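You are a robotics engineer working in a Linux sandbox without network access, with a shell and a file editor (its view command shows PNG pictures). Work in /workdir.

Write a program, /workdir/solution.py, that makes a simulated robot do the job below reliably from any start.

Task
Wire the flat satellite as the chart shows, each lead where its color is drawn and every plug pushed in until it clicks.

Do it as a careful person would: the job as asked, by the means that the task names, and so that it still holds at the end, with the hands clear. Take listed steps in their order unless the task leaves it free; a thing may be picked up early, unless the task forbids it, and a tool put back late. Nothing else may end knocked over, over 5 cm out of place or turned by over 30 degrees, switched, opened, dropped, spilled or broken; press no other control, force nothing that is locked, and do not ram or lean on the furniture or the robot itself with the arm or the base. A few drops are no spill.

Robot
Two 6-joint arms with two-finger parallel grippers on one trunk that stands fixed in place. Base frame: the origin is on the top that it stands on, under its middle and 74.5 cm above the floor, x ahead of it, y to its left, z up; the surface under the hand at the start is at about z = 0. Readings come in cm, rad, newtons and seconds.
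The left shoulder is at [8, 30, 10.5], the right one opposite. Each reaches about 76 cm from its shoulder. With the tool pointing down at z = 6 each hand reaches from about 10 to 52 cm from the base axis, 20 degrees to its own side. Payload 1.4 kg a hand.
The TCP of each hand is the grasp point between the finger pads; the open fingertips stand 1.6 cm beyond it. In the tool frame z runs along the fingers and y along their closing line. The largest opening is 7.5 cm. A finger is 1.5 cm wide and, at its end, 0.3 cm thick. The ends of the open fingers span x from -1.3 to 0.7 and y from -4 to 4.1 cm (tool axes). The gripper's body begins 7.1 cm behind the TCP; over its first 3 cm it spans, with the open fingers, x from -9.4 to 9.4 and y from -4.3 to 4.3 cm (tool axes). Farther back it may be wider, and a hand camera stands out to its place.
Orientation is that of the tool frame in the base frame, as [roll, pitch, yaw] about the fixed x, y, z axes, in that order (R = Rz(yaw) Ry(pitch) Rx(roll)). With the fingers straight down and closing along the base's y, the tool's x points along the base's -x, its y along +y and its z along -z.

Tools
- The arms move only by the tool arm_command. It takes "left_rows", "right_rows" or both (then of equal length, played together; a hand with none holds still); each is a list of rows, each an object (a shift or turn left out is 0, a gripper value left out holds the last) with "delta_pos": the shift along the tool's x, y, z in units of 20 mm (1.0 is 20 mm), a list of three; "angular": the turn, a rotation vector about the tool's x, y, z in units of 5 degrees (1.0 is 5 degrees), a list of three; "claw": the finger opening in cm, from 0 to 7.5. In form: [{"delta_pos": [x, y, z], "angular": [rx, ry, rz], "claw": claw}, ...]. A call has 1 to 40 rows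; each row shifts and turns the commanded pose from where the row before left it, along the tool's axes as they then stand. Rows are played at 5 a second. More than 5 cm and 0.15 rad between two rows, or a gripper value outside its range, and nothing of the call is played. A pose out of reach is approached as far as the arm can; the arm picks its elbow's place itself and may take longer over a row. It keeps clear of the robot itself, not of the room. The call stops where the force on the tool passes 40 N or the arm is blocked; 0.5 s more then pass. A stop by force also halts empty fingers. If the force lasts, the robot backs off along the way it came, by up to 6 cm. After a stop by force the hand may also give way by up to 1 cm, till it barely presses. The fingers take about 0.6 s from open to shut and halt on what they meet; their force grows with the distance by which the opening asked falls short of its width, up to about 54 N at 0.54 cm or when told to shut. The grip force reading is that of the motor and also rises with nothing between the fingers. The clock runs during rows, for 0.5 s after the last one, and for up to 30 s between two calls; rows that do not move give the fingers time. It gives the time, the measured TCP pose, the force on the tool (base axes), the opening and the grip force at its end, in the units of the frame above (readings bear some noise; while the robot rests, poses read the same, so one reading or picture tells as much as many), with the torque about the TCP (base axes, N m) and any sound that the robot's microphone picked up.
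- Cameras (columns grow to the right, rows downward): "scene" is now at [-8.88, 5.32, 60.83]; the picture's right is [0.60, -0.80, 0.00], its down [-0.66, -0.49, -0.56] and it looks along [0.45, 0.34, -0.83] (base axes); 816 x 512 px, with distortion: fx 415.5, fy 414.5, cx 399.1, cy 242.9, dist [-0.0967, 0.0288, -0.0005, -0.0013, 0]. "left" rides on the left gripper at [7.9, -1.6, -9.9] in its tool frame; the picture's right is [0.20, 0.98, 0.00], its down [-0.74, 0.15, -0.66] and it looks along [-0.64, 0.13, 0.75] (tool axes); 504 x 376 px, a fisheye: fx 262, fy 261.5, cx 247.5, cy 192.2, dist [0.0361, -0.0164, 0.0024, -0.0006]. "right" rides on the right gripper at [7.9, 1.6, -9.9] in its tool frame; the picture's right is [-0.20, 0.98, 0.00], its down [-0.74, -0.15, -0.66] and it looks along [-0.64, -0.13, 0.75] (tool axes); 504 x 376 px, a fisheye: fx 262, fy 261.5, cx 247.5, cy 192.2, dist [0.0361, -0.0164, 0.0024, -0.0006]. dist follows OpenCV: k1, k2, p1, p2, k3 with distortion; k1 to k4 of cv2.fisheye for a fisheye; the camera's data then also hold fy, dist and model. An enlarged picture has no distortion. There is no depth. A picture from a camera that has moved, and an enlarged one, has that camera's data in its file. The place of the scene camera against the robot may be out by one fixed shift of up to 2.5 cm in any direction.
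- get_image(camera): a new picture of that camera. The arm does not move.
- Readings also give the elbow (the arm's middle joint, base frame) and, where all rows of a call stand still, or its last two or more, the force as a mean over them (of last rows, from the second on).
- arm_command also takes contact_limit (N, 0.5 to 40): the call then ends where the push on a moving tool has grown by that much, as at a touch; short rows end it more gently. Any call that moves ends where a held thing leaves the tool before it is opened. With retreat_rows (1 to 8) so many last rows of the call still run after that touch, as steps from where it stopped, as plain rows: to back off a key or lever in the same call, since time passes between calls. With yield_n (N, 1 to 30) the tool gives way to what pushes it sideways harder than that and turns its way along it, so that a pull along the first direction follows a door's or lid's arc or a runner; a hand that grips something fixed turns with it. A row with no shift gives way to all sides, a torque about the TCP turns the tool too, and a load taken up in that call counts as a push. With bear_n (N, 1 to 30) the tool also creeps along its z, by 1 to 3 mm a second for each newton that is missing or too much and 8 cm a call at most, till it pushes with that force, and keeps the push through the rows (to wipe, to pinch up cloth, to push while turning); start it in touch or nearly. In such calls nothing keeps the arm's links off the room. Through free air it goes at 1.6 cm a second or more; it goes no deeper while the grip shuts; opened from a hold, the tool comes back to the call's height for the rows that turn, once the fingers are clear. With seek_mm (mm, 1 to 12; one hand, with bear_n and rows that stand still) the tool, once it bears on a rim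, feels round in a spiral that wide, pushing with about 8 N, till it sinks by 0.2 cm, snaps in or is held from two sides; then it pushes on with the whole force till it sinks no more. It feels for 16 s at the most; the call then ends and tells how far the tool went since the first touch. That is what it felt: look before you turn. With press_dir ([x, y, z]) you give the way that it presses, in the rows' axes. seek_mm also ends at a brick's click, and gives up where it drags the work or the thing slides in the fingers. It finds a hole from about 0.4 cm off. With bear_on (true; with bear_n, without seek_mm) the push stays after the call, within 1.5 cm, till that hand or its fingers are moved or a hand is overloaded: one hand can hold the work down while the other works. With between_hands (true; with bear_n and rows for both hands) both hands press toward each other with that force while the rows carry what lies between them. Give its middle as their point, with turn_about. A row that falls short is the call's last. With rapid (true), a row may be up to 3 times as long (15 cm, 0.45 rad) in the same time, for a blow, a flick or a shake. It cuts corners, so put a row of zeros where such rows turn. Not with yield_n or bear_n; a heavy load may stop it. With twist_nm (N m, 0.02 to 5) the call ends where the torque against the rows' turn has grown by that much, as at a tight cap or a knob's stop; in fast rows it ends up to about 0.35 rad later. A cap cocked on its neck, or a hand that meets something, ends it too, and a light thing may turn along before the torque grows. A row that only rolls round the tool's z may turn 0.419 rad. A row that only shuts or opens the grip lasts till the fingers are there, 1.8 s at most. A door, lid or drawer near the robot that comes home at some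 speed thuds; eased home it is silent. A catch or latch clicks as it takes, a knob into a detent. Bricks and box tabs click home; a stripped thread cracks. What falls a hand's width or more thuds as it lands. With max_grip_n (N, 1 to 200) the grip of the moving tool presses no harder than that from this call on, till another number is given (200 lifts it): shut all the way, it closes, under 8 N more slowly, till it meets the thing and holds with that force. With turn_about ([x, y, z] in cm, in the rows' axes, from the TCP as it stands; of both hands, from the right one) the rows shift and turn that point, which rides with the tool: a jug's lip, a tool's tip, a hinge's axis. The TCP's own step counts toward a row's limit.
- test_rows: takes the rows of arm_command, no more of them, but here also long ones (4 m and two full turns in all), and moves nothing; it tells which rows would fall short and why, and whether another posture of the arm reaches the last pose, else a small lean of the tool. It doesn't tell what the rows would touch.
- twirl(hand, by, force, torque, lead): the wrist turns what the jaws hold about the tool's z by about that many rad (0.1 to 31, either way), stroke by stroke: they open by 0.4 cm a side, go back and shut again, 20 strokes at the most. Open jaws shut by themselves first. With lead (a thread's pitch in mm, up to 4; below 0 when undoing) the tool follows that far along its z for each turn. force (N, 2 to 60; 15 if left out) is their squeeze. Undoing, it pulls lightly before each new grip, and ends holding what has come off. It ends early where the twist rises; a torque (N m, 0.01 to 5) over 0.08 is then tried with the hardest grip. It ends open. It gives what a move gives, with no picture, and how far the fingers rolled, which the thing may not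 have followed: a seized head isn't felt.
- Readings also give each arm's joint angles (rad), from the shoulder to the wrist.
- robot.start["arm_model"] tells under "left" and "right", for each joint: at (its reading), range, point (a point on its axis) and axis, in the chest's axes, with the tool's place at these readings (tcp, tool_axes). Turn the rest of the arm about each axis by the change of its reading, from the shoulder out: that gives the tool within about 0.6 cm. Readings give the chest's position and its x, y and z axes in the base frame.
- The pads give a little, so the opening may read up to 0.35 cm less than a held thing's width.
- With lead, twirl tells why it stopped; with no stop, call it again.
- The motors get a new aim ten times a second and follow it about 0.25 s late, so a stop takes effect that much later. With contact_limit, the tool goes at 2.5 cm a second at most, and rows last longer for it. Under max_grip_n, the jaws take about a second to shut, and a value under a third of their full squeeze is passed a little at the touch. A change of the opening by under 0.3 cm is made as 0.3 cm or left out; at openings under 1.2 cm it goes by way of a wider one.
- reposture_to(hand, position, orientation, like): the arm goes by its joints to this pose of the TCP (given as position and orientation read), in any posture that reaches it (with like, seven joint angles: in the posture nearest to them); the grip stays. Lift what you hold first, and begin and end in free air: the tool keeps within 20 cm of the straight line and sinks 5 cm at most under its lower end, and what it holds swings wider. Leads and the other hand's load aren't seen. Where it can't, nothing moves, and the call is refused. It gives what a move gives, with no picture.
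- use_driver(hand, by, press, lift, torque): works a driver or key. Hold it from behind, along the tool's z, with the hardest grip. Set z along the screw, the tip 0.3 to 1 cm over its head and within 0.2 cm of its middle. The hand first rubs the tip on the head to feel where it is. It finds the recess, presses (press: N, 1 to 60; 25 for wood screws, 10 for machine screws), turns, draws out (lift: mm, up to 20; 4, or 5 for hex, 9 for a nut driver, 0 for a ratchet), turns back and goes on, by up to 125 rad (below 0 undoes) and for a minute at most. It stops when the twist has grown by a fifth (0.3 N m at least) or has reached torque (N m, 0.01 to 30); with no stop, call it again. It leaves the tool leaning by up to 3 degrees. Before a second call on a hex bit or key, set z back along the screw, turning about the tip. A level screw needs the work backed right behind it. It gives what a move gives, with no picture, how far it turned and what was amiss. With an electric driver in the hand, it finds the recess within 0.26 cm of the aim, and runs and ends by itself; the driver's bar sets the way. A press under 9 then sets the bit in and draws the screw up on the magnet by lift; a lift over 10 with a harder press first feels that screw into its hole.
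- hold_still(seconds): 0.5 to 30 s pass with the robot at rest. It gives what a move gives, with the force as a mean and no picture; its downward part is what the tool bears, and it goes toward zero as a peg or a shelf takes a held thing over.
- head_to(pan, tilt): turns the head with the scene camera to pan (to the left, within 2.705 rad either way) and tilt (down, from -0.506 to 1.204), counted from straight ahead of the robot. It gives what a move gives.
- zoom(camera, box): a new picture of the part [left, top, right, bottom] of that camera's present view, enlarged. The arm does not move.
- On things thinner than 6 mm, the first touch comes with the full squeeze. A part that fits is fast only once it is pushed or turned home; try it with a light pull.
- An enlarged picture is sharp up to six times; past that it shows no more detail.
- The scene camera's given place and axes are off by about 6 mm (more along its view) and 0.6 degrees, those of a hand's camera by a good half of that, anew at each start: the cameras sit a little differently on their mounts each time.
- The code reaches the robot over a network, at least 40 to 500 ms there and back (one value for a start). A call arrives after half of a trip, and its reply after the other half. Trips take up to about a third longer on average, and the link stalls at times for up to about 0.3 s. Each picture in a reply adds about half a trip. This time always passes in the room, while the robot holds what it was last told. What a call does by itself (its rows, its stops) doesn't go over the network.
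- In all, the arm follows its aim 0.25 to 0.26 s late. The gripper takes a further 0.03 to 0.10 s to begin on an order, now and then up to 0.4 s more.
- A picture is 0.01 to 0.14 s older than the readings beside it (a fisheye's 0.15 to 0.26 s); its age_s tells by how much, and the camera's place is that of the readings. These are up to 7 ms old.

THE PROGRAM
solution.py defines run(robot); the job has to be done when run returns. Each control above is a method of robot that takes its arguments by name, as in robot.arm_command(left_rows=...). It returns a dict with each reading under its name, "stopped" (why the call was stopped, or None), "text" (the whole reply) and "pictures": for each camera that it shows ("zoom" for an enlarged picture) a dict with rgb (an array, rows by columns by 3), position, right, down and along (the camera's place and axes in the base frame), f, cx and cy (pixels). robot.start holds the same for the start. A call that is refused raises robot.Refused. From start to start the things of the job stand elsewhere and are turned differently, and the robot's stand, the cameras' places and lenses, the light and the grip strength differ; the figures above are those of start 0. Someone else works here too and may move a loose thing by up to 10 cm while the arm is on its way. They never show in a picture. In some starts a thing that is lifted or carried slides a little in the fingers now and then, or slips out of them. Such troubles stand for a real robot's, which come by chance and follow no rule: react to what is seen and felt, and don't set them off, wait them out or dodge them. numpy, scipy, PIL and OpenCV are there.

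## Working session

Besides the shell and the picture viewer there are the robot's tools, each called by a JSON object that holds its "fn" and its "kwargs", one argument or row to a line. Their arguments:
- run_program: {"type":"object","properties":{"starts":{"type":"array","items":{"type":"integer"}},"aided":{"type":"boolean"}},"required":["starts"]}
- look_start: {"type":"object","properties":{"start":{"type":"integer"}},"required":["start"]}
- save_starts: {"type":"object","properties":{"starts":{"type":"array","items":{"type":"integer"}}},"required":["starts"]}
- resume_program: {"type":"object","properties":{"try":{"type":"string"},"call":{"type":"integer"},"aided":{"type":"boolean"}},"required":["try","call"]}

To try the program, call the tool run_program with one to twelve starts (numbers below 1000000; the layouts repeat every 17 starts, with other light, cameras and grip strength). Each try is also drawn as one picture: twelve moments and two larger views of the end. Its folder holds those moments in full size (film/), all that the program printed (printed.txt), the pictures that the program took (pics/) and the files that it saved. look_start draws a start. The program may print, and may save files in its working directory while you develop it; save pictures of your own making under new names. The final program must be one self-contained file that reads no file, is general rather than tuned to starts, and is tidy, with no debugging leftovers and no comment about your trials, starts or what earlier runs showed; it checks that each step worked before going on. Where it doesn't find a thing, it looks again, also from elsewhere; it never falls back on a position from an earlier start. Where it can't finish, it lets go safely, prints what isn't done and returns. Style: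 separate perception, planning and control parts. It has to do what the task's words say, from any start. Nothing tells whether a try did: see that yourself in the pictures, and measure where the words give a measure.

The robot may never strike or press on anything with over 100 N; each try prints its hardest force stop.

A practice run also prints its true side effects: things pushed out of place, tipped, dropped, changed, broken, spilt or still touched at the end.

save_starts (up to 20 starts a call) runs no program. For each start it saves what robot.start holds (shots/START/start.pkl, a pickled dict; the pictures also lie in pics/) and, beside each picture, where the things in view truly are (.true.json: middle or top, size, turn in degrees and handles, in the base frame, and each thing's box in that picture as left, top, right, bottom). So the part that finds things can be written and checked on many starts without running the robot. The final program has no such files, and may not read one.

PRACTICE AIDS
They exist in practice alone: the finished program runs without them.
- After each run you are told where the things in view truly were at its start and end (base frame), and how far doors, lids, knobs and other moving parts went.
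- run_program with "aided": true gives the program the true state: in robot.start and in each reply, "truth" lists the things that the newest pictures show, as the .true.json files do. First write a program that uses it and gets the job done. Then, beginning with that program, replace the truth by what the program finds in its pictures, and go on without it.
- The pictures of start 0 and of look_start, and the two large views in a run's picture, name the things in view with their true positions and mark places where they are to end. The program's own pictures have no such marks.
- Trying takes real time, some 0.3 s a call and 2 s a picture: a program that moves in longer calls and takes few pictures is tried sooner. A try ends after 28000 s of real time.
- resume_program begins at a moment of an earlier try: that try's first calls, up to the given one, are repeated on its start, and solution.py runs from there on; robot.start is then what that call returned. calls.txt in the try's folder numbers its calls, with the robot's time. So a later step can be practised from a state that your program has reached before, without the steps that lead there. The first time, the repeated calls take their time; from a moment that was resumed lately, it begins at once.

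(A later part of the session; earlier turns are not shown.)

```bash
cd /workdir && cat src/c_planning.py
```

```text
# ======================================================================================================
# Planning
# ======================================================================================================

OPEN, PICK_OPENING, PLUG_OPENING = 7.5, 2.7, 1.4
PIVOT = np.array([0.0, 0.0, -1.0])  # the point that a lightly held plug turns about, in the plug frame
PINCH = np.array([-0.15, 0.0, 0.8])  # where that point is to lie between the pads, in the tool frame
WORK_LEAN, MOST_LEAN = 0.31, 0.76  # how far the hand should lean, and may lean, when the plug in it is upright
RIGHT_WALL = -37.0
STANDING_GRIP = Pose([0.0, 0.0, 1.3], Ry(WORK_LEAN))  # how a plug that stands in a socket is taken, in the tool frame
LEAD_REACH = 25.0  # how far one plug of a lead may be taken from the other
HANGING_HEIGHT = 30.0  # height of the hand at which a lead held by one plug just touches the table
# Places on the sides of the boxes, in the board frame, each with the way that the side faces.
TIPPING_WALLS = [(-3.5, 18.2, np.pi / 2), (0.5, 18.2, np.pi / 2), (8.4, 18.2, np.pi / 2), (-5.0, 12.0, np.pi),
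                 (-3.5, -17.0, -np.pi / 2), (0.5, -17.0, -np.pi / 2), (8.4, -13.0, -np.pi / 2), (-5.0, -12.0, np.pi), (2.4, -15.3, 0.0)]


def box_distance(points, low, high):
    beyond = np.maximum(np.subtract(low, points), np.subtract(points, high))
    return np.linalg.norm(np.maximum(beyond, 0), axis=-1) + np.minimum(beyond.max(-1), 0)


def rod_distance(points, a, b):
    along = np.subtract(b, a)
    share = np.clip((points - a) @ along / (along @ along), 0, 1)
    return np.linalg.norm(points - a - np.multiply.outer(share, along), axis=-1)


class Room:
    """What stands on the table: the board, the chart and the plugs already in."""

    def __init__(self, board):
        self.board, self.chart_aside, self.seated = board, 0.0, {}

    def without(self, socket):
        other = copy.copy(self)
        other.seated = {name: color for name, color in self.seated.items() if name != socket}
        return other

    def chart_distance(self, points):
        local = chart_pose(self.board, self.chart_aside).inv() @ points
        return box_distance(local, [0, -CHART_HALF_WIDTH, -20], [CHART_HEIGHT / np.cos(CHART_LEAN), CHART_HALF_WIDTH, 0.5])

    def box_distance(self, points):
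        local = self.board.inv() @ points
        return np.min([box_distance(local, [x0, y0, -LID_Z], [x1, y1, 0]) for x0, x1, y0, y1 in BOXES.values()], axis=0)

    def plate_distance(self, points):
        return box_distance(self.board.inv() @ points, [*PLATE[::2], -2 * LID_Z], [*PLATE[1::2], PLATE_Z - LID_Z])

    def side(self, point):
        """1 on the left half of the board and beyond, -1 on the right."""
        return 1 if (self.board.inv() @ point)[1] > 0 else -1

    def stalks(self, height):
        """Foot and top of each seated plug with the first piece of its cable."""
        return [self.board @ [socket_point(name), socket_point(name, height)] for name in self.seated]

    def distance(self, points):
        """From these points to the nearest hard thing."""
        return min(self.chart_distance(points).min(), self.box_distance(points).min(), points[..., 1].min() - RIGHT_WALL,
                   *(rod_distance(points, foot, top).min() - BODY_R for foot, top in self.stalks(3.0)))

    def crowding(self, points):
        """How much these points get among the cables that rise from the seated plugs."""
        return sum(max(0.0, 1 - rod_distance(points, foot, top).min() / 4.0) for foot, top in self.stalks(9.0))

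    def resting_point(self, eye, ray):
        """Where on this line of sight the middle of a lying plug would be; None if no plug can lie there."""
        if ray[2] > -0.2:
            return None
        high, low = (eye + ray * (z + BODY_R - eye[2]) / ray[2] for z in (LID_Z, 0))
        if self.box_distance(high) < BODY_R + 0.01:
            return high
        in_range = -8 < low[0] < 62 and -36 < low[1] < 78
        return low if in_range and self.chart_distance(np.linspace(eye, low, 40)).min() > -1 else None

    def anchor(self, color):
        """Top of this lead's plug that is already in, if one is."""
        return next((self.board @ socket_point(name, 3.6) for name, seated in self.seated.items() if seated == color), None)


def hand_points(kin, opening):
    """Points all over the fingers, the body, the wrist and the camera of a hand, in the tool frame."""
    fingers = [(x, side * (opening / 2 + out), z)
               for z, back, thick in ((1.6, -0.5, 0.3), (0.3, -1.6, 0.55), (-1, -2.7, 0.8), (-2.5, -5, 1.2), (-4, -7.5, 1.6), (-5.3, -9.7, 2))
               for x in np.linspace(back, 0.6, 2 + int(-back / 1.3)) for side in (-1, 1) for out in (0, thick)]
    body = itertools.product(np.linspace(-9.4, 0.6, 6), np.linspace(-4.3, 4.3, 5), (-7.1, -10.1))
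    wrist = itertools.product((-7.9, -0.9), (-3, 3), (-13, -16, -19, -22, -25))
    camera = itertools.product((6.8, 8.7, 10.4), 1.6 * kin.sign + np.array([-1.9, 0, 1.9]), (-9.4, -11, -12.8))
    return np.array([*fingers, *body, *wrist, *camera])


def body_gap(kin, joints):
    """Room between the hand and the robot itself, beyond the berth that the robot keeps."""
    joints = joints - kin.offsets
    balls = np.array([(8.5, 1.8 * kin.sign, -11.8, 3.7), (-0.9, 0, -0.2, 4.4), (-1.6, 0, -6.9, 6.7), (-6.1, 0, -7.3, 6.6),
                      (-4.4, 0, -12, 5.5), (-4.4, 0, -17, 5.0), (-4.7, 0, -23.5, 7.5)])
    middles, (x, y) = kin.pose(joints) @ balls[:, :3], kin.base
    rods = ((*kin.upper_arm(joints), 2.2), ([x, y, 0], [x, y, 11.5], 3.5), ([x + 2, -y, 0], [x - 1, -y, 37], 5.5), ([3, 0, 0], [-23, 0, 60], 1.0))
    blocks = (([x - 1.7, y - 8.5, -5], [x + 1.7, y + 8.5, 4.6]), ([-6.5, -2.7, -5], [1.4, 2.7, 5]))
    distances = [rod_distance(middles, a, b) - radius for a, b, radius in rods] + [box_distance(middles, *block) for block in blocks]
    return np.min(distances - balls[:, 3])


def hand_gap(kin, room, joints, points):
    """Room around these points of the hand, with the arm at these joints."""
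    return min(room.distance(kin.pose(joints) @ points), 2 * body_gap(kin, joints) - 1.4)


def clearance(kin, room, joints, points):
    """The same, but negative where the joints are near their limits."""
    return hand_gap(kin, room, joints, points) if kin.margin(joints) > 0.05 else -1.0


def leaning(yaw, lean, side=0.0):
    """Tool axes for fingers that point down and, by the lean, along the yaw; the camera is on the other side."""
    return Rz(yaw) @ Ry(-lean) @ Rx(side) @ DOWN


def near_joints(kin, pose):
    """Joints that put the tool at this place, leaning outward as little as the arm needs; None if none do."""
    across = np.cross(unit([*(pose.p[:2] - kin.base), 0]), UP)
    for lean in np.arange(0, 1.4, 0.04):
        joints = kin.joints(Pose(pose.p, rotv(lean * across) @ pose.R))
        joints[5] = np.clip(joints[5], *(kin.range[5] + kin.offsets[5] + [0.09, -0.09]))
        if kin.margin(joints) > 0.08:
            return joints
    return None


def plan_route(kin, room, start, goal, opening, anchor=None):
    """Joints to pass through from the start to the goal: up, across and down, with as much room as needed."""
    points, best = hand_points(kin, opening), (-np.inf, None)
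    ends = [hand_gap(kin, room, joints, points) for joints in (start, goal)]

    def rise(joints, height):
        pose = kin.pose(joints)
        steps = [near_joints(kin, pose.moved(lift * UP)) for lift in np.linspace(0, height - pose.p[2], 4)[1:] if lift > 0.2]
        return [joints] + [step for step in steps if step is not None and body_gap(kin, step) > min(0.7, body_gap(kin, joints) - 0.1)]

    def routes():
        heights = (13.0, 16.0, 20.0) if opening == PLUG_OPENING else (15.0, 19.0, 23.0)
        columns = [(rise(start, height), rise(goal, height)[::-1]) for height in heights]
        for up, down in columns:
            for via in ([], [np.r_[up[-1][0], down[0][1:]]], [np.r_[down[0][0], up[-1][1:]]]):
                yield up, via, down
        chance = np.random.default_rng(0)
        for up, down in columns * 25:
            via = (up[-1] + down[0]) / 2 + chance.normal(0, [0.25, 0.2, 0.2, 0.25, 0.1, 0.4])
            if kin.margin(via) > 0.05 and kin.pose(via).p[2] > 10:
                yield up, [via], down

    for up, via, down in routes():
        legs = [up[-1], *via, down[0]]
        samples = np.concatenate([np.linspace(a, b, 4 + int(8 * np.abs(a - b).max())) for a, b in zip(legs, legs[1:])])
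        gap = min(hand_gap(kin, room, joints, points) for joints in samples)
        if anchor is not None:
            spans = [np.linalg.norm(kin.pose(joints).p - anchor) for joints in samples]
            gap = min(gap, max(LEAD_REACH + 6, spans[0] + 2.1, spans[-1] + 2.1) - max(spans))
        if gap > best[0] + 0.2:
            best = (gap, up[1:] + via + down)
        if gap > min(2.0, min(ends) + 1.0):
            break
    return best[1] if best[0] > min(0.1, *ends) - 0.4 else None


def plan_lookout(kin, room, point, height=17.0, back=11.0, turn=0.0):
    """Joints from which the hand camera sees this point; None if there are none."""
    azimuth, out = heading(point[:2] - kin.base), np.linalg.norm(point[:2] - kin.base)
    for radius in sorted(np.arange(15.0, 52.0), key=lambda radius: abs(radius - out + back))[:14]:
        place = np.r_[kin.base + radius * np.array([np.cos(azimuth), np.sin(azimuth)]), height]
        joints = near_joints(kin, Pose(place, leaning(azimuth + turn, 0.1)))
        if joints is not None and clearance(kin, room, joints, hand_points(kin, OPEN)) > 2.5:
            return joints
    return None


class Grasp:
    """A way to take a lying plug. It is `direct` if the plug can then be tipped upright and plugged in."""

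    def __init__(self, plug, forward, lean=0.0, turn=0.0, side=0.0, aside=0.0):
        self.plug, self.style, self.direct = plug, (forward, lean, turn, side, aside), forward and lean < 0.2
        self.cost = 10 * (not self.direct) + 3 * abs(lean + 0.07 * forward) + 4 * abs(turn) + 5 * abs(side) + 2.5 * abs(aside)

    def tool(self):
        forward, lean, turn, side, aside = self.style
        R = leaning(heading(self.plug.R[:, 2]) + np.pi * forward + turn, lean, side)
        pose = Pose(self.plug @ (PIVOT * forward) - R @ (PINCH + [0, aside, 0]), R)
        lowest = min((pose @ finger_corners(PLUG_OPENING, k))[:, 2].min() for k in (-1, 1))
        return pose.moved(max(0.0, underside(self.plug) - lowest) * UP)

    def on_plate(self, room):
        """How much a fingertip would be held up by the plate under the boxes."""
        tips = np.concatenate([finger_corners(opening, k)[[0, 1, 4, 5]] for opening in (PLUG_OPENING, PICK_OPENING) for k in (-1, 1)])
        return max(0.0, 0.1 - room.plate_distance(self.tool() @ tips).min())

    def hover(self, kin):
        """Joints from which the hand camera has a close look at the plug."""
        return near_joints(kin, self.tool() @ Pose([0, 0, -4.5]))

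    def fits(self, kin, room, least):
        """Whether the hand has at least this much room for it."""
        points, joints = hand_points(kin, PICK_OPENING), kin.joints(self.tool())
        margin = min(kin.margin(joints), kin.margin(kin.joints(self.tool() @ Pose([0, 0, -2.4]))))
        if margin < 0.07 + 0.1 * least or hand_gap(kin, room, joints, points) < least:
            return False
        hover = self.hover(kin)
        return hover is not None and clearance(kin, room, hover, points) > least


def plan_grasp(kin, room, plug, failed=()):
    """The best way for this arm to take the plug, unlike those that failed on it; None if there is none."""
    styles = itertools.product((True, False), (-0.6, -0.5, -0.35, -0.2, -0.1, 0, 0.15, 0.3, 0.45, 0.6), (0, -0.17, 0.17, -0.33, 0.33),
                               (0, -0.18, 0.18, -0.35, 0.35), (0, -0.35, 0.35))
    failed = [grasp.tool() for grasp in failed if np.linalg.norm(grasp.plug.p - plug.p) < 2.0]
    grasps = [Grasp(plug, *style) for style in styles]
    if room.plate_distance(plug.p) < 3.5:
        for grasp in grasps:
            grasp.cost += 8 * grasp.on_plate(room)
    for grasp in sorted(grasps, key=lambda grasp: grasp.cost):
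        if grasp.fits(kin, room, 0.15) and all(grasp.tool().apart(pose)[1] > 0.25 for pose in failed):
            return grasp
    return None


def lying_places(worker, room, socket, others, former):
    """Poses in which a plug lies clear of the boxes and of the `others`, which are points on other leads, within its lead's
    reach of the socket and handy for the working arm. The best come first; those like its `former` pose are preferred."""
    choices, points = [], hand_points(worker, PICK_OPENING)
    for x, y in itertools.product(np.arange(-17, 20, 2.5), np.arange(-34, 40, 2.5)):
        spot = room.board @ [x, y, BODY_R - LID_Z]
        inward, trailing = worker.base - spot[:2], (spot - room.board @ socket_point(socket))[:2]
        if room.distance(spot[None]) > 5.5 and np.linalg.norm(trailing) < LEAD_REACH - 1:
            cost = (np.linalg.norm(spot - former.p) / 12 + abs(np.linalg.norm(inward) - 28) / 8 + abs(np.linalg.norm(trailing) - 19) / 4
                    - 0.4 * np.linalg.norm(others - spot, axis=1).min(initial=5))
            ways = np.array([heading(inward), heading(trailing), heading(former.R[:, 2])])
            choices += [(cost + wrap(yaw - ways) ** 2 @ [0.7, 0.9, 0.1], tuple(spot), yaw) for yaw in np.arange(0, 2 * np.pi, 0.2)]
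    for _, spot, yaw in sorted(choices):
        taking = worker.joints(Grasp(plug_pose(spot, yaw), True).tool())
        if abs(taking[5]) < 1.6 and clearance(worker, room, taking, points) > 2.0:
            yield plug_pose(spot, yaw)


def plan_laying(kin, room, held, places):
    """Tool pose in which this arm lays its plug, held in that pose, on the first of the places that it can; None if it cannot."""
    axis = held.R[:, 2]
    forward, points = axis[0] > 0, hand_points(kin, PICK_OPENING)
    level = np.arctan2(-axis[2], axis[0]) if forward else np.arctan2(axis[2], -axis[0])
    for place, tilt in ((place, tilt) for place in places for tilt in (0, 0.2, -0.2, 0.4, -0.4, 0.8, 1.2)):
        R = leaning(heading(place.R[:, 2]) + np.pi * forward, np.clip(level + tilt, -0.6, 0.6))
        pose = Pose(place.p - R @ held.p, R)
        pose = pose.moved((0.2 - min((pose @ points)[:, 2].min(), underside(pose @ held))) * UP)
        if clearance(kin, room, kin.joints(pose), points) > 1.0 and near_joints(kin, pose.moved(4 * UP)) is not None:
            return pose
    return None


def plan_drawing_out(kin, room, tail, top, places):
    """Joints that lift a lead by one plug to the height `top`, where it hangs free over the place where its tail lay,
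    and then trail it out so that its tail comes to lie on the first of the places that it can; also that place."""
    points = hand_points(kin, PLUG_OPENING)

    def above(point, height):
        azimuth, out = heading(point[:2] - kin.base), np.clip(np.linalg.norm(point[:2] - kin.base) - 4, 16, 54)
        return near_joints(kin, Pose([*(kin.base + out * np.array([np.cos(azimuth), np.sin(azimuth)])), height], leaning(azimuth, 0)))

    def free(path):
        return [joints for joints in path if joints is not None and hand_gap(kin, room, joints, points) > 1.0]

    lifting = free([above(tail, height) for height in (22, HANGING_HEIGHT, top)])
    for place in places:
        trailing = [above(place.p - along * place.R[:, 2], height) for along, height in ((0, top), (0, HANGING_HEIGHT), (8, 26), (14, 20))]
        if lifting and len(free(trailing)) == 4:
            return lifting + trailing, place
    return None, None


def plug_angle(held):
    """Angle from the fingers to the held plug's pin, toward the camera's side."""
    return np.arctan2(held.R[0, 2], held.R[2, 2])


def grip_depth(held):
    """How far the rear of the held plug's body lies between the fingers."""
    rear = held @ [0, 0, -BODY_END + 0.2]
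    return min(FINGER[0, 2] - rear[2], FINGER[0, 0] - rear[0])


class Tipping:
    """The plug, held lightly, turns about the grip while its pin rests against the side of a box and the hand arcs over it."""
    LENGTH, DEPTH = 3.15, 1.25  # from the grip to the tip, and from the lid down to the tip

    def __init__(self, board, wall, held):
        self.wall, self.angle = board @ Pose([*wall[:2], 0], Rz(wall[2])), plug_angle(held)
        self.pinch = held @ [0, 0, PIN_END - self.LENGTH]
        self.first_lean = np.clip(self.angle - 1.0, WORK_LEAN, wall[3])

    def tool(self, share, gap=0.0):
        """Tool pose when this share of the turn is made, at a gap from the wall."""
        slant = (self.angle - self.first_lean) * (1 - share)
        out = max(self.LENGTH * np.sin(slant) + PIN_R * np.cos(slant), (self.LENGTH - 1) * np.sin(slant) + BODY_R * np.cos(slant))
        up = self.LENGTH * np.cos(slant) - self.DEPTH - PIN_R * np.sin(slant)
        R = self.wall.R @ leaning(0, self.first_lean + (WORK_LEAN - self.first_lean) * share)
        return Pose(self.wall @ [out + gap, 0, up] - R @ self.pinch, R)


def plan_tipping(kin, room, held, near, anchor, failed=()):
    """The wall on the same side of the board as the point `near` at which the held plug is best tipped upright, with the way to
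    come at it and the most that the hand may lean there; if possible not one that failed. None if there is none."""
    points, choices = hand_points(kin, PLUG_OPENING), []
    walls = [wall for wall in TIPPING_WALLS if wall[1] * room.side(near) > 0]
    for (x, y, facing), skew, lean in itertools.product(walls, (0, -0.25, 0.25), (0.62, 0.46, WORK_LEAN)):
        wall = (x, y, facing + skew, lean)
        tipping = Tipping(room.board, wall, held)
        poses = [tipping.tool(0, 1.0).moved(3 * UP), tipping.tool(0, 1.0), tipping.tool(1)]
        gap = min(clearance(kin, room, kin.joints(pose), points) for pose in poses)
        if gap > -0.2 and (anchor is None or np.linalg.norm(poses[0].p - anchor) < LEAD_REACH + 3):
            awkward = 5 * max(0.0, tipping.angle - tipping.first_lean - 1.0) + 3 * abs(skew) + max(0.0, 0.5 - gap) - 0.01 * lean
            crowding = sum(room.crowding(pose @ points) for pose in poses[1:])
            choices.append((np.linalg.norm(poses[0].p - near) / 20 + 2 * crowding + awkward + 0.7 * [wall[:2] for wall in failed].count((x, y)), wall))
    return min(choices)[1] if choices else None


def over_socket(board, socket, held, yaw, height):
    """Tool pose that holds the plug upright, its tip at this height over the socket."""
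    return board @ Pose(socket_point(socket, height + PIN_END), leaning(yaw, 0)) @ held.inv()


def plan_insertions(kin, room, held, socket):
    """The yaws against the board at which the held plug can be put into the socket, best first."""
    points, choices = hand_points(kin, PICK_OPENING), []
    sight = np.linspace([7.9, 1.6 * kin.sign, -9.9], [0, 0, 3], 10)
    for yaw in np.arange(-np.pi, np.pi, np.pi / 36):
        poses = [over_socket(room.board, socket, held, yaw, height) for height in (2.0, -1.0)]
        joints = [kin.joints(pose) for pose in poses]
        if min(kin.margin(q) for q in joints) > 0.1 and min(clearance(kin, room, q, points) for q in joints) > 0.3:
            pushing = joints[1] + kin.lead_for(joints[1], held.p, -24 * UP)
            cramped = max(0.0, 0.05 - kin.margin(pushing)) / 0.02 + 2 * max(0.0, 1.2 - body_gap(kin, pushing))
            crowding = 2 * room.crowding(poses[0] @ sight) + room.crowding(poses[1] @ points)
            choices.append((cramped + crowding + 0.5 * joints[1][5] ** 2 + 0.3 * yaw ** 2, yaw))
    return [yaw for _, yaw in sorted(choices)]


def plan_retreat(kin, room, pose):
    """Joints that draw the open fingers off a standing plug and its cable, from this tool pose."""
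    back, points = unit([*pose.R[:2, 0], 0]), hand_points(kin, PICK_OPENING)
    for out in (1.0, 0.5, 0.0):
        path = [near_joints(kin, pose.moved(out * far * back + up * UP)) for far, up in ((1, 2.5), (3, 6))]
        if all(joints is not None and hand_gap(kin, room, joints, points) > 0.3 for joints in path):
            break
    return [joints for joints in path if joints is not None]
```

```bash
cd /workdir && sed -n 1,300p src/e_job.py
```

```text
# ======================================================================================================
# The job
# ======================================================================================================

PARKED = {'left': np.array([-1.5, -0.1, 1.5, 1.35, 1.57, 0.0]), 'right': np.array([0.0, -0.1, 1.4, 1.35, 1.57, 0.0])}


class Job:
    """The left arm does the wiring; the right one only hands over leads that lie beyond its reach."""

    def __init__(self, robot):
        self.link = Link(robot)
        self.head, self.left, self.right = Head(self.link), Arm(self.link, 'left'), Arm(self.link, 'right')
        self.room = self.map = self.wiring = self.first_view = None
        self.loose = {color: [] for color in HUES}
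        self.taken = self.held = None  # the plug in the hand: its pose where it lay, and in the tool frame
        self.failed_grasps, self.failed_walls, self.hand_views = [], [], []

    # -------------------------------------------------------------------------------------- getting ready

    def prepare(self):
        for arm in (self.left, self.right):
            self.find_mount(arm, arm.camera)
        for arm in (self.right, self.left):
            arm.move([arm.joints() - [0, 0.2, 0, 0, 0, 0], PARKED[arm.side]], opening=OPEN)
        self.survey_board()
        self.survey_chart()
        seen = self.room.board.p
        self.calibrate(self.left, [(4, 12), (2, 0), (3, -10)])
        self.head.shift += self.room.board.p - seen
        self.first_view = self.first_view.at(self.first_view.pose.moved(self.room.board.p - seen))
        for color in HUES:
            self.remember(color, find_loose_plugs(self.first_view, color, self.room))

    def find_mount(self, arm, view):
        """Finds the fingers in the hand camera's picture, and so how the camera sits."""
        shift, found = find_fingers(view, arm.reading('width'))
        note('mount', arm.side, shift, found)
        if found > 0.5:
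            arm.mount = arm.mount + shift
        return found > 0.5

    def survey_board(self):
        for point in ([33, 19, 0], [25, 25, 0], [35, 0, 0], [35, 40, 0]):
            view = self.head.look_at(np.array(point))
            rough, match = find_board(view)
            if match > 0.55:
                close = self.head.zoom(view, rough @ [4, 0, 0], 85)
                board, rings = fit_rings(close, rough)
                note('board', match, rings, board and board.p)
                if rings >= 8:
                    self.map = BoardMap(close, board)
                    self.head.shift[2] = LID_Z - board.p[2]
                    self.room = Room(Pose([*board.p[:2], LID_Z], Rz(heading(board.R[:, 0]))))
                    self.link.gains['scene'] = white_gains([close.within(board)])
                    self.first_view = self.head.look_at(np.array(point))
                    return
        raise Setback('the boxes were not found')

    def survey_chart(self):
        for aside, half in ((0, 130), (-10, 170), (10, 170), (0, 250)):
            middle = chart_pose(self.room.board, aside) @ [14, 0, 0]
            chart = read_chart(self.head.zoom(self.head.look_at(middle), middle, half), self.room.board)
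            note('chart', chart)
            if chart:
                self.wiring, self.room.chart_aside = chart
                return
        raise Setback('the chart could not be read')

    def calibrate(self, arm, spots):
        """Looks at the board from above these spots on it, to learn the arm's joint offsets and its camera's color cast."""
        views = []
        for (x, y), turn in zip(spots * 2, (-0.6, 0.0, 0.6, 0.0, 0.4, -0.3)):
            joints = plan_lookout(arm.kin, self.room, self.room.board @ [x, y, 0], height=13.0, back=1.0, turn=turn)
            if joints is not None and len(arm.sights) < 3:
                self.travel(arm, joints, OPEN)
                view = arm.picture()
                board = self.sight_board(arm, view, reach=4.5)
                views += [view.within(board)] if board else []
        if len(arm.sights) < 2:
            raise Setback(f'the {arm.side} hand could not make out the board')
        self.link.gains[arm.side] = white_gains(views)
        note('gains', self.link.gains)

    def sight_board(self, arm, view, reach):
        """The board's pose in the tool frame as the hand sees it now, or None; each sight refines the arm's offsets."""
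        board, spots = self.map.locate(view, arm.tool().inv() @ self.room.board, reach)
        note('sight', arm, board, spots)
        if spots < 16:
            return None
        joints = arm.joints() - arm.kin.offsets
        if spots >= 45 and all(np.abs(joints - other).max() > 0.08 for other, _ in arm.sights):
            arm.sights.append((joints, board.inv()))
            arm.kin.offsets, self.room.board = fit_arm(arm.kin, arm.sights, self.room.board, 1.5 if arm is self.left else 0.01)
            note('offsets', np.degrees(arm.kin.offsets), self.room.board.p)
        return board

    # --------------------------------------------------------------------------------------- getting about

    def travel(self, arm, goal, opening, anchor=None):
        """Takes the hand to these joints, over and round what stands on the table."""
        if goal is None:
            raise Setback('a pose is out of reach')
        carrying = opening == PLUG_OPENING
        if not carrying and arm.tool().p[2] > 4:
            arm.settle()
        route = plan_route(arm.kin, self.room, arm.joints(), goal, opening, anchor)
        if route is None:
            raise Setback('there is no free way')
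        arm.move(route, step=2.6 if carrying else 3.8, opening=None if carrying else opening)
        if carrying and not arm.holds_plug():
            raise Setback('the plug slipped out of the fingers')

    def park(self, arm):
        if np.abs(arm.joints() - PARKED[arm.side]).max() > 0.15:
            self.travel(arm, PARKED[arm.side], OPEN)

    # ---------------------------------------------------------------------------------------- finding plugs

    def remember(self, color, found):
        if found:
            self.loose[color] = [plug for plug, score in found if score > 0.55 * found[0][1]][:2 if self.room.anchor(color) is None else 1]
        return found and self.loose[color]

    def plugs_from_hand(self, arm, color):
        view = arm.picture()
        self.sight_board(arm, view, reach=2.5)
        self.hand_views = [view.at(arm.tool() @ view.pose), *self.hand_views[:1]]
        found = find_loose_plugs(self.hand_views[0], color, self.room, finger_test(view, arm.reading('width')))
        note('hand sees', color, found, arm)
        return found

    def expected_place(self, color):
        """Where a loose plug of this lead is likely to lie."""
        anchor, known = self.room.anchor(color), self.loose[color]
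        place = known[0].p if known else self.room.board @ [-8, 28 * np.sign(SOCKETS[self.wiring[color][0]][1]), -3]
        if anchor is not None:
            place = anchor + (place - anchor) * min(1.0, 20 / np.linalg.norm(place - anchor))
        return np.r_[place[:2], BODY_R]

    def lookouts(self, color):
        """What is seen of this lead's loose plugs from one place after another, starting with the likeliest."""
        arm, place = self.left, self.expected_place(color)

        def from_hand(point):
            joints = plan_lookout(arm.kin, self.room, point)
            if joints is None:
                return []
            self.travel(arm, joints, OPEN)
            return self.plugs_from_hand(arm, color)

        def from_head(point, half):
            self.park(arm)
            found = find_loose_plugs(self.head.zoom(self.head.look_at(point), point, half), color, self.room)
            note('head sees', color, found)
            return found

        if np.linalg.norm(place[:2] - arm.kin.base) < 48:
            yield from_hand(place)
        yield from_head(place, 110)
        for point in ([25, -8, 0], [30, 20, 0], [25, 50, 0]):
            yield from_head(np.array(point, float), 170)
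        sweep = [np.r_[arm.kin.base + out * np.array([np.cos(azimuth), np.sin(azimuth)]), 0]
                 for out, azimuths in ((24, (1.2, 0.6, 0.0, -0.6, -1.2)), (46, (1.4, 0.85, -0.85, -1.4))) for azimuth in azimuths]
        for point in sorted(sweep, key=lambda point: np.linalg.norm(point - place)):
            yield from_hand(point)

    def choose_grasp(self, plugs):
        """The arm and the grasp for the handiest of these plugs; None if none can be taken."""
        for arm in (self.left, self.right):
            grasps = [grasp for grasp in (plan_grasp(arm.kin, self.room, plug, self.failed_grasps) for plug in plugs) if grasp]
            if grasps:
                return arm, min(grasps, key=lambda grasp: grasp.cost)
        return None

    def find(self, color):
        for found in self.lookouts(color):
            choice = found and self.choose_grasp(self.remember(color, found))
            if choice:
                return choice
        self.failed_grasps.clear()
        raise Setback(f'no {color} plug was found where it can be taken')

    # ---------------------------------------------------------------------------------------------- picking

    def close_in(self, arm, grasp, color):
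        """Hovers over the plug till the hand camera has it plainly in the place where it was expected."""
        for looks in range(5):
            self.travel_near(arm, grasp.hover(arm.kin))
            plugs = self.remember(color, self.plugs_from_hand(arm, color))
            if not plugs:
                break
            plug, before = min(plugs, key=lambda plug: np.linalg.norm(plug.p - grasp.plug.p)), grasp
            grasp = Grasp(plug, *before.style)
            if not grasp.fits(arm.kin, self.room, -0.3) or not (grasp.direct or looks):
                grasp = plan_grasp(arm.kin, self.room, plug, self.failed_grasps[:-1])
            if grasp is None:
                break
            distance, angle = grasp.tool().apart(before.tool())
            if distance < 1.8 and angle < 0.35:
                return grasp
        raise Setback(f'the {color} plug is not where it was seen')

    def travel_near(self, arm, goal):
        distance, angle = arm.tool().apart(arm.kin.pose(goal))
        if distance < 4 and angle < 0.6:
            arm.move([goal], opening=OPEN)
        else:
            self.travel(arm, goal, OPEN)

    def pick(self, arm, grasp, color):
        """Takes the plug and lifts it."""
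        arm.move([arm.kin.joints(grasp.tool() @ Pose([0, 0, -2.4]))], opening=PICK_OPENING)
        tool = arm.tool()
        view = arm.close_up(tool.inv() @ grasp.plug.p)
        plug, found = refine_plug(view.at(tool @ view.pose), color, grasp.plug, finger_test(view, arm.reading('width')))
        note('refine', color, plug, grasp.plug, found)
        if found[0] < 0.5:
            raise Setback(f'the {color} plug is not under the fingers')
        pose = Grasp(plug, *grasp.style).tool()
        arm.steer(pose @ Pose([0, 0, -1.5]), 0.25)
        arm.steer(pose.moved(-0.5 * UP), 0.9, tries=2, step=0.8)
        self.held = arm.tool().inv() @ plug
        note('down', arm, pose, self.held)
        if arm.tool().p[2] > pose.p[2] + 1.5:
            raise Setback('the fingers did not get down to the plug')
        if arm.reading('force')[2] > 10:
            arm.press(arm.tool(), FINGER[0], np.zeros(6), 4.0)
        self.taken = plug
        arm.grip(FULL_GRIP)
        if arm.holds_plug():
            arm.move([grasp.hover(arm.kin)], step=1.5)
        if not arm.holds_plug():
            self.taken = None
            raise Setback('the fingers missed the plug')

    def other_loose_leads(self, color):
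        return [other for other in self.wiring if other != color and self.room.anchor(other) is None]

    def lying_places(self, color, socket):
        """Good places for a loose plug of this lead, given the socket that its other plug is in or goes to."""
        others = [find_cable(view, other) for view in (self.first_view, *self.hand_views) for other in self.other_loose_leads(color)]
        return lying_places(self.left.kin, self.room, socket, np.concatenate([np.empty((0, 3)), *others]), self.taken)

    def lay_down(self, arm, color):
        """Lays the held plug where the left arm can take it well."""
        socket = next((socket for socket in self.wiring[color] if socket in self.room.seated), None) or self.next_socket(color)
        pose = plan_laying(arm.kin, self.room, self.held, self.lying_places(color, socket))
        if pose is None:
            raise Setback('there is no place to lay the plug')
        note('lay', pose.p, np.degrees(heading((pose @ self.held).R[:, 2])))
        above = near_joints(arm.kin, pose.moved(4 * UP))
        self.travel(arm, above, PLUG_OPENING, self.room.anchor(color))
        arm.steer(pose, 0.4, tries=2)
        arm.open(PICK_OPENING)
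        arm.move([above])
        self.loose[color] = [pose @ self.held]

    def draw_out(self, color, socket, tail, top):
        """Lifts the lead by the held plug till it hangs free of all others, and lays its tail within reach of the socket."""
        path, place = plan_drawing_out(self.left.kin, self.room, tail, top, self.lying_places(color, socket))
        if path is not None:
            note('draw out', tail, place.p, np.degrees(heading(place.R[:, 2])))
            self.travel(self.left, path[0], PLUG_OPENING)
            self.left.move(path[1:-3], step=2.2)
            self.left.move(path[-3:], step=2.0)
            note('look', self, color)
            self.loose[color] = [place]

    # ------------------------------------------------------------------------------------------ plugging in

    def see_held(self, color, angles, least=0.45):
        """Measures the held plug's pose in the tool frame; tells whether enough of its outline was found for that."""
        if not self.left.holds_plug():
            raise Setback('the plug slipped out of the fingers')
        held, found = find_held_plug(self.left.close_up(), color, self.left.reading('width'), angles)
        note('held', color, held, found, self.left)
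        if found[0] > least:
            self.held = held
        return found[0] > least

    def tip_once(self, tipping, deeper):
        arm = self.left
        arm.move([arm.kin.joints(tipping.tool(0, 1.0).moved(2 * UP))])
        arm.steer(tipping.tool(0, 0.7), 0.35, tries=2)
        arm.grip(LIGHT_GRIP)
        for shares in ((0, 0.15, 0.3), (0.45, 0.6), (0.8, 1.0), (1.0,), (1.0,)):
            arm.follow([tipping.tool(share, -deeper) for share in shares], step=0.7)
            note('tip', arm, tipping.tool(shares[-1], -deeper))
            if (arm.tool().p - tipping.tool(1, -deeper).p) @ tipping.wall.R[:, 0] < 0.15 and shares[-1] == 1:
                break
        arm.grip(FULL_GRIP)
        arm.move([arm.kin.joints(tipping.tool(1, 0.8)), near_joints(arm.kin, tipping.tool(1, 1.2).moved(3.5 * UP))], step=1.5)

    def tip_upright(self, color, socket):
        """Turns the plug in the fingers till it points nearly as they do."""
        arm, anchor = self.left, self.room.anchor(color)
        wall = plan_tipping(arm.kin, self.room, self.held, self.taken.p, anchor, self.failed_walls)
```

```bash
cd /workdir && sed -n 300,600p src/e_job.py
```

```text
        wall = plan_tipping(arm.kin, self.room, self.held, self.taken.p, anchor, self.failed_walls)
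        if wall is None:
            raise Setback('no box is free to tip the plug against')
        note('wall', wall)
        self.failed_walls.append(wall)
        self.travel(arm, near_joints(arm.kin, Tipping(self.room.board, wall, self.held).tool(0, 1.2).moved(3.5 * UP)), PLUG_OPENING, anchor)
        seen, daring = self.see_held(color, (0.3, 2.1)), 0.05 * min(len(self.failed_walls), 5)
        for deeper in (0.1, 0.4, 0.7):
            if not seen or grip_depth(self.held) + daring < (0.17 if deeper < 0.2 else 0.4):
                break
            tipping = Tipping(self.room.board, wall, self.held)
            self.tip_once(tipping, deeper)
            seen = self.see_held(color, (-0.5, tipping.angle + 0.3))
            enough = WORK_LEAN + (0.25 if plug_angle(self.held) < tipping.angle - 0.08 else 0.35)
            if plug_angle(self.held) < enough and plan_insertions(arm.kin, self.room, self.held, socket):
                break
        if not seen:
            raise Setback('the plug is not plain to see in the fingers')
        if plug_angle(self.held) > MOST_LEAN:
            raise Setback('the plug does not turn upright in this grip')
        self.failed_walls.pop()

    def sight_socket(self):
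        """The board's pose as the arm has it here; None if cables hide too much of the lids."""
        board = self.sight_board(self.left, self.left.picture(), reach=1.5)
        return board and self.left.tool() @ board

    def check_held(self, color, least):
        return self.see_held(color, plug_angle(self.held) + np.array([-0.4, 0.6]), least)

    def feel_held(self, color, board):
        """Looks at the plug after a push. Tells how deep its tip is in the socket; if it rests on the lid instead,
        that tells its distance better than the picture alone."""
        board = self.left.tool().inv() @ (self.sight_socket() or board)
        if not self.check_held(color, 0.45):
            return 0.0
        sunk = -underside(board.inv() @ self.held)
        if sunk < 0.3:
            self.held = resting_on(board, self.held, self.left.camera.pose.p - self.left.mount)
        note('felt', self.held.p, sunk)
        return sunk * (sunk >= 0.3)

    def aim_at(self, pose, tip, lead):
        """Brings the tool to the pose with this point of it just in place, by the arm's readings; gives the lead that this took."""
        arm = self.left
        for gain in (1.0, 0.7, 0.6, 0.5, 0.5):
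            lead = lead + gain * arm.creep(pose, lead)
            miss = arm.tool() @ tip - pose @ tip
            note('aim', miss)
            if np.linalg.norm(miss[:2]) < 0.08 and abs(miss[2]) < 0.3:
                break
        return lead

    def push(self, pose, tip, lead, sunk=0.0):
        """Pushes the plug down from the pose in which its tip is level with the socket, the harder as long as it
        goes in; tells whether it clicked. It is known to be in by `sunk` already."""
        arm = self.left
        if sunk:
            pose = pose.moved(((arm.tool() @ tip - pose @ tip)[2] + sunk) * UP)
        depth = max(0.1, sunk)
        for force in (0, 2, 5, 8, 12, 16, 20, 24, 28, 32):
            try:
                arm.press(pose.moved(-depth * UP), tip, lead, force)
            except Setback:
                if not arm.clicked():
                    raise
            miss = arm.tool() @ tip - pose @ tip
            depth = max(0.1, -miss[2])
            note('push', miss, arm.reading('force'), '%.1f' % force, arm.heard)
            if arm.clicked():
                return True
            stalled = force >= 8 and depth < np.interp(force, (8, 12, 32), (0.27, 0.42, 0.66))
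            if stalled or np.linalg.norm(miss[:2]) > 0.5 + 0.6 * depth:
                break
        arm.press(pose.moved(-min(depth, 0.4) * UP), tip, lead, 1.0)
        return False

    def insert(self, color, socket, rounds):
        """Aims and pushes, as long as the plug stays upright enough in the fingers; tells whether it clicked."""
        arm, anchor = self.left, self.room.anchor(color)
        yaws = plan_insertions(arm.kin, self.room, self.held, socket)
        if not yaws:
            raise Setback(f'the hand cannot get at {socket}')
        yaw, lead = next((yaw for yaw in yaws if abs(yaw - yaws[0]) >= 0.3 * rounds), yaws[0]), np.zeros(6)
        note('yaw', socket, np.degrees(yaw).round())
        self.travel(arm, arm.kin.joints(over_socket(self.room.board, socket, self.held, yaw, 2.0)), PLUG_OPENING, anchor)
        board, arm.heard = self.sight_socket(), ''
        if board is None:
            return False
        self.check_held(color, 0.8)
        for tries, nudge in enumerate((0.0, 0.0, -0.14, 0.14)):
            if plug_angle(self.held) > MOST_LEAN:
                break
            lead = lead + arm.creep(over_socket(board, socket, self.held, yaw, 0.7), lead)
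            board = self.sight_socket() or board
            if not tries:
                self.check_held(color, 0.8)
            pose = over_socket(board, socket, self.held, yaw, 0.0).moved(board.R @ Rz(yaw) @ [nudge, 0, 0])
            tip = self.held @ [0, 0, PIN_END]
            lead = self.aim_at(pose.moved(0.35 * UP), tip, lead)
            note('before push', color, socket, arm)
            if self.push(pose, tip, lead):
                return True
            sunk = self.feel_held(color, board)
            if sunk and self.push(pose, tip, lead, sunk):
                return True
            note('missed', color, socket, arm)
            arm.move([arm.joints(), arm.kin.joints(pose.moved(1.8 * UP))], step=1.0)
        return False

    def plug_in(self, color, socket):
        """Takes the held plug from lying to clicked home, and lets it go."""
        for rounds in range(3):
            if plug_angle(self.held) > WORK_LEAN + 0.25:
                self.tip_upright(color, socket)
            if self.insert(color, socket, rounds):
                self.room.seated[socket] = color
                print(f'The {color} plug clicked into {socket}.')
                return self.let_go()
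        raise Setback(f'the {color} plug did not click into {socket}')

    def let_go(self):
        """Eases the push, opens the fingers and draws them off the cable."""
        arm = self.left
        arm.press(arm.tool(), FINGER[0], np.zeros(6), 4.0)
        arm.open(PICK_OPENING)
        arm.move(plan_retreat(arm.kin, self.room, arm.tool()), step=2.0)

    # ------------------------------------------------------------------------------ plugs that stand in sockets

    def take_standing(self, socket):
        """Grips the plug that stands in this socket."""
        arm, room = self.left, self.room.without(socket)
        yaws = plan_insertions(arm.kin, room, STANDING_GRIP, socket)
        if not yaws:
            raise Setback(f'the hand cannot get at {socket}')
        self.travel(arm, plan_retreat(arm.kin, room, over_socket(room.board, socket, STANDING_GRIP, yaws[0], -1.0))[-1], PICK_OPENING + 1)
        pose = over_socket(self.sight_socket() or room.board, socket, STANDING_GRIP, yaws[0], -1.0)
        arm.steer(arm.kin.pose(plan_retreat(arm.kin, room, pose)[0]), 0.4, tries=2)
        arm.steer(pose, 0.2)
        arm.grip(FULL_GRIP)
        note('standing', arm.tool().p - pose.p, arm.reading('width'), arm.reading('force'))
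        if not arm.holds_plug():
            self.let_go()
            raise Setback(f'the fingers missed the plug in {socket}')
        self.held, arm.heard = STANDING_GRIP, ''

    def press_home(self, socket):
        """Pushes a plug that stands proud of its seat all the way in."""
        arm = self.left
        self.take_standing(socket)
        try:
            for force in (6, 12, 18, 24):
                arm.press(arm.tool(), self.held @ [0, 0, PIN_END], np.zeros(6), force)
                note('press home', arm.tool().p, arm.reading('force'), arm.heard)
        finally:
            self.let_go()

    def lay_anew(self, color):
        """Frees a lead whose loose plug cannot be got at: pulls its other plug, draws the lead out and plugs that in again."""
        arm, socket = self.left, next(socket for socket in self.wiring[color] if socket in self.room.seated)
        self.take_standing(socket)
        start, self.room = arm.tool(), self.room.without(socket)
        self.taken = start @ self.held
        for force in (5, 9, 13, 17, 21, 25):
            arm.press(arm.tool(), self.held @ [0, 0, PIN_END], np.zeros(6), -force)
            note('pull', arm.tool().p - start.p, arm.reading('force'), arm.heard)
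            if arm.tool().p[2] > start.p[2] + 1.2:
                break
        arm.move([arm.kin.joints(start.moved(3 * UP))], step=1.0)
        socket = self.next_socket(color)
        self.draw_out(color, socket, self.taken.p, HANGING_HEIGHT + 15)
        self.plug_in(color, socket)

    # ------------------------------------------------------------------------------------------ the whole job

    def empty_sockets(self, color):
        return [socket for socket in self.wiring[color] if socket not in self.room.seated]

    def next_socket(self, color):
        """The lead's empty socket that is farthest out on the side where the held plug lay."""
        return max(self.empty_sockets(color), key=lambda socket: self.room.side(self.taken.p) * SOCKETS[socket][1])

    def connect(self, color):
        """Finds a loose plug of this color and plugs it in."""
        for _ in range(4):
            arm, grasp = self.find(color)
            note('grasp', arm.side, grasp.style, grasp.plug.p)
            if arm is self.right:
                self.park(self.left)
                if not arm.sights:
                    self.calibrate(arm, [(0, -14), (-3, -10), (6, -12)])
            self.failed_grasps.append(grasp)
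            grasp = self.failed_grasps[-1] = self.close_in(arm, grasp, color)
            self.pick(arm, grasp, color)
            self.failed_grasps.clear()
            self.loose[color] = [plug for plug in self.loose[color] if plug is not grasp.plug] or self.loose[color]
            if arm is self.left and grasp.direct:
                socket, tail = self.next_socket(color), self.loose[color][0].p
                if self.room.anchor(color) is None and any(np.linalg.norm(self.expected_place(other) - tail) < 38 for other in self.other_loose_leads(color)):
                    self.draw_out(color, socket, tail, HANGING_HEIGHT + 7)
                return self.plug_in(color, socket)
            self.lay_down(arm, color)
            self.park(self.right)
        raise Setback(f'the {color} plug does not come to lie well')

    def recover(self, color):
        """Sets down what a hand holds, and lifts the hands."""
        for arm in (self.right, self.left):
            try:
                if arm.holds_plug() and self.taken is not None:
                    arm.grip(FULL_GRIP)
                    self.lay_down(arm, color)
            except Setback as setback:
                print(f'While setting the plug down: {setback}.')
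            try:
                if arm.reading('width') < PICK_OPENING - 0.3:
                    arm.open(PICK_OPENING)
                if arm.tool().p[2] < 10:
                    arm.move([near_joints(arm.kin, arm.tool().moved(4 * UP))])
                self.park(self.right)
            except Setback as setback:
                print(f'While lifting the hand: {setback}.')

    def inspect(self):
        """Takes the hands away, strikes off the plugs that are no longer in their sockets and gives those that stand proud."""
        self.park(self.right)
        self.park(self.left)
        middle = self.room.board @ [5, 0, 0]
        view = self.head.zoom(self.head.look_at(middle), middle, 85)
        board, spots = self.map.locate(view, self.room.board, 4.0)
        if spots < 16:
            raise Setback('the lids are not plain to see')
        heights = {socket: look_into_socket(view.within(board), socket, color) for socket, color in self.room.seated.items()}
        note('inspect', {socket: height and round(height, 2) for socket, height in heights.items()})
        for socket in [socket for socket, height in heights.items() if height is None]:
            print(f'The {self.room.seated[socket]} plug has come out of {socket}.')
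            self.room = self.room.without(socket)
        return [socket for socket in self.room.seated if heights[socket] > 0.1]

    def attempt(self, color, step, *arguments):
        """Does a step on this lead and tells whether it worked; if not, leaves the hands empty and free."""
        self.taken = None
        try:
            note('begin', color, self.empty_sockets(color), self)
            step(*arguments)
            return True
        except (Setback, ValueError, IndexError, cv2.error) as setback:
            note('trace', setback)
            print(f'With the {color} lead: {setback}.')
            self.recover(color)
            return False

    def wire(self, color):
        """Plugs in both ends of a lead, starting afresh after each setback."""
        setbacks, empty_handed = 0, 0
        self.failed_walls.clear()
        while self.empty_sockets(color) and setbacks < 7:
            stuck = empty_handed >= 2 and self.room.anchor(color) is not None
            setbacks += not self.attempt(color, self.lay_anew if stuck else self.connect, color)
            empty_handed = empty_handed + 1 if self.taken is None and not stuck else 0

    def wire_all(self):
        """Wires the leads from the middle of the board outward, so that those already in are least in the way."""
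        pressed, proud = [], list(SOCKETS)
        for _ in range(5):
            for color in sorted(self.wiring, key=lambda color: abs(sum(SOCKETS[name][1] for name in self.wiring[color]))):
                self.wire(color)
            try:
                proud = [socket for socket in self.inspect() if pressed.count(socket) < 2]
            except Setback as setback:
                print(f'While checking the sockets: {setback}.')
                self.recover(color)
                continue
            if not proud and len(self.room.seated) == len(SOCKETS):
                return print('All leads are plugged in.')
            for socket in proud:
                self.attempt(self.room.seated[socket], self.press_home, socket)
            pressed += proud
        self.park(self.left)
        raise Setback('not seen to be home: ' + ', '.join(socket for socket in SOCKETS if socket in proud or socket not in self.room.seated))


def run(robot):
    job = Job(robot)
    try:
        job.prepare()
        job.wire_all()
    except Setback as setback:
        print(f'Not done: {setback}.')
```

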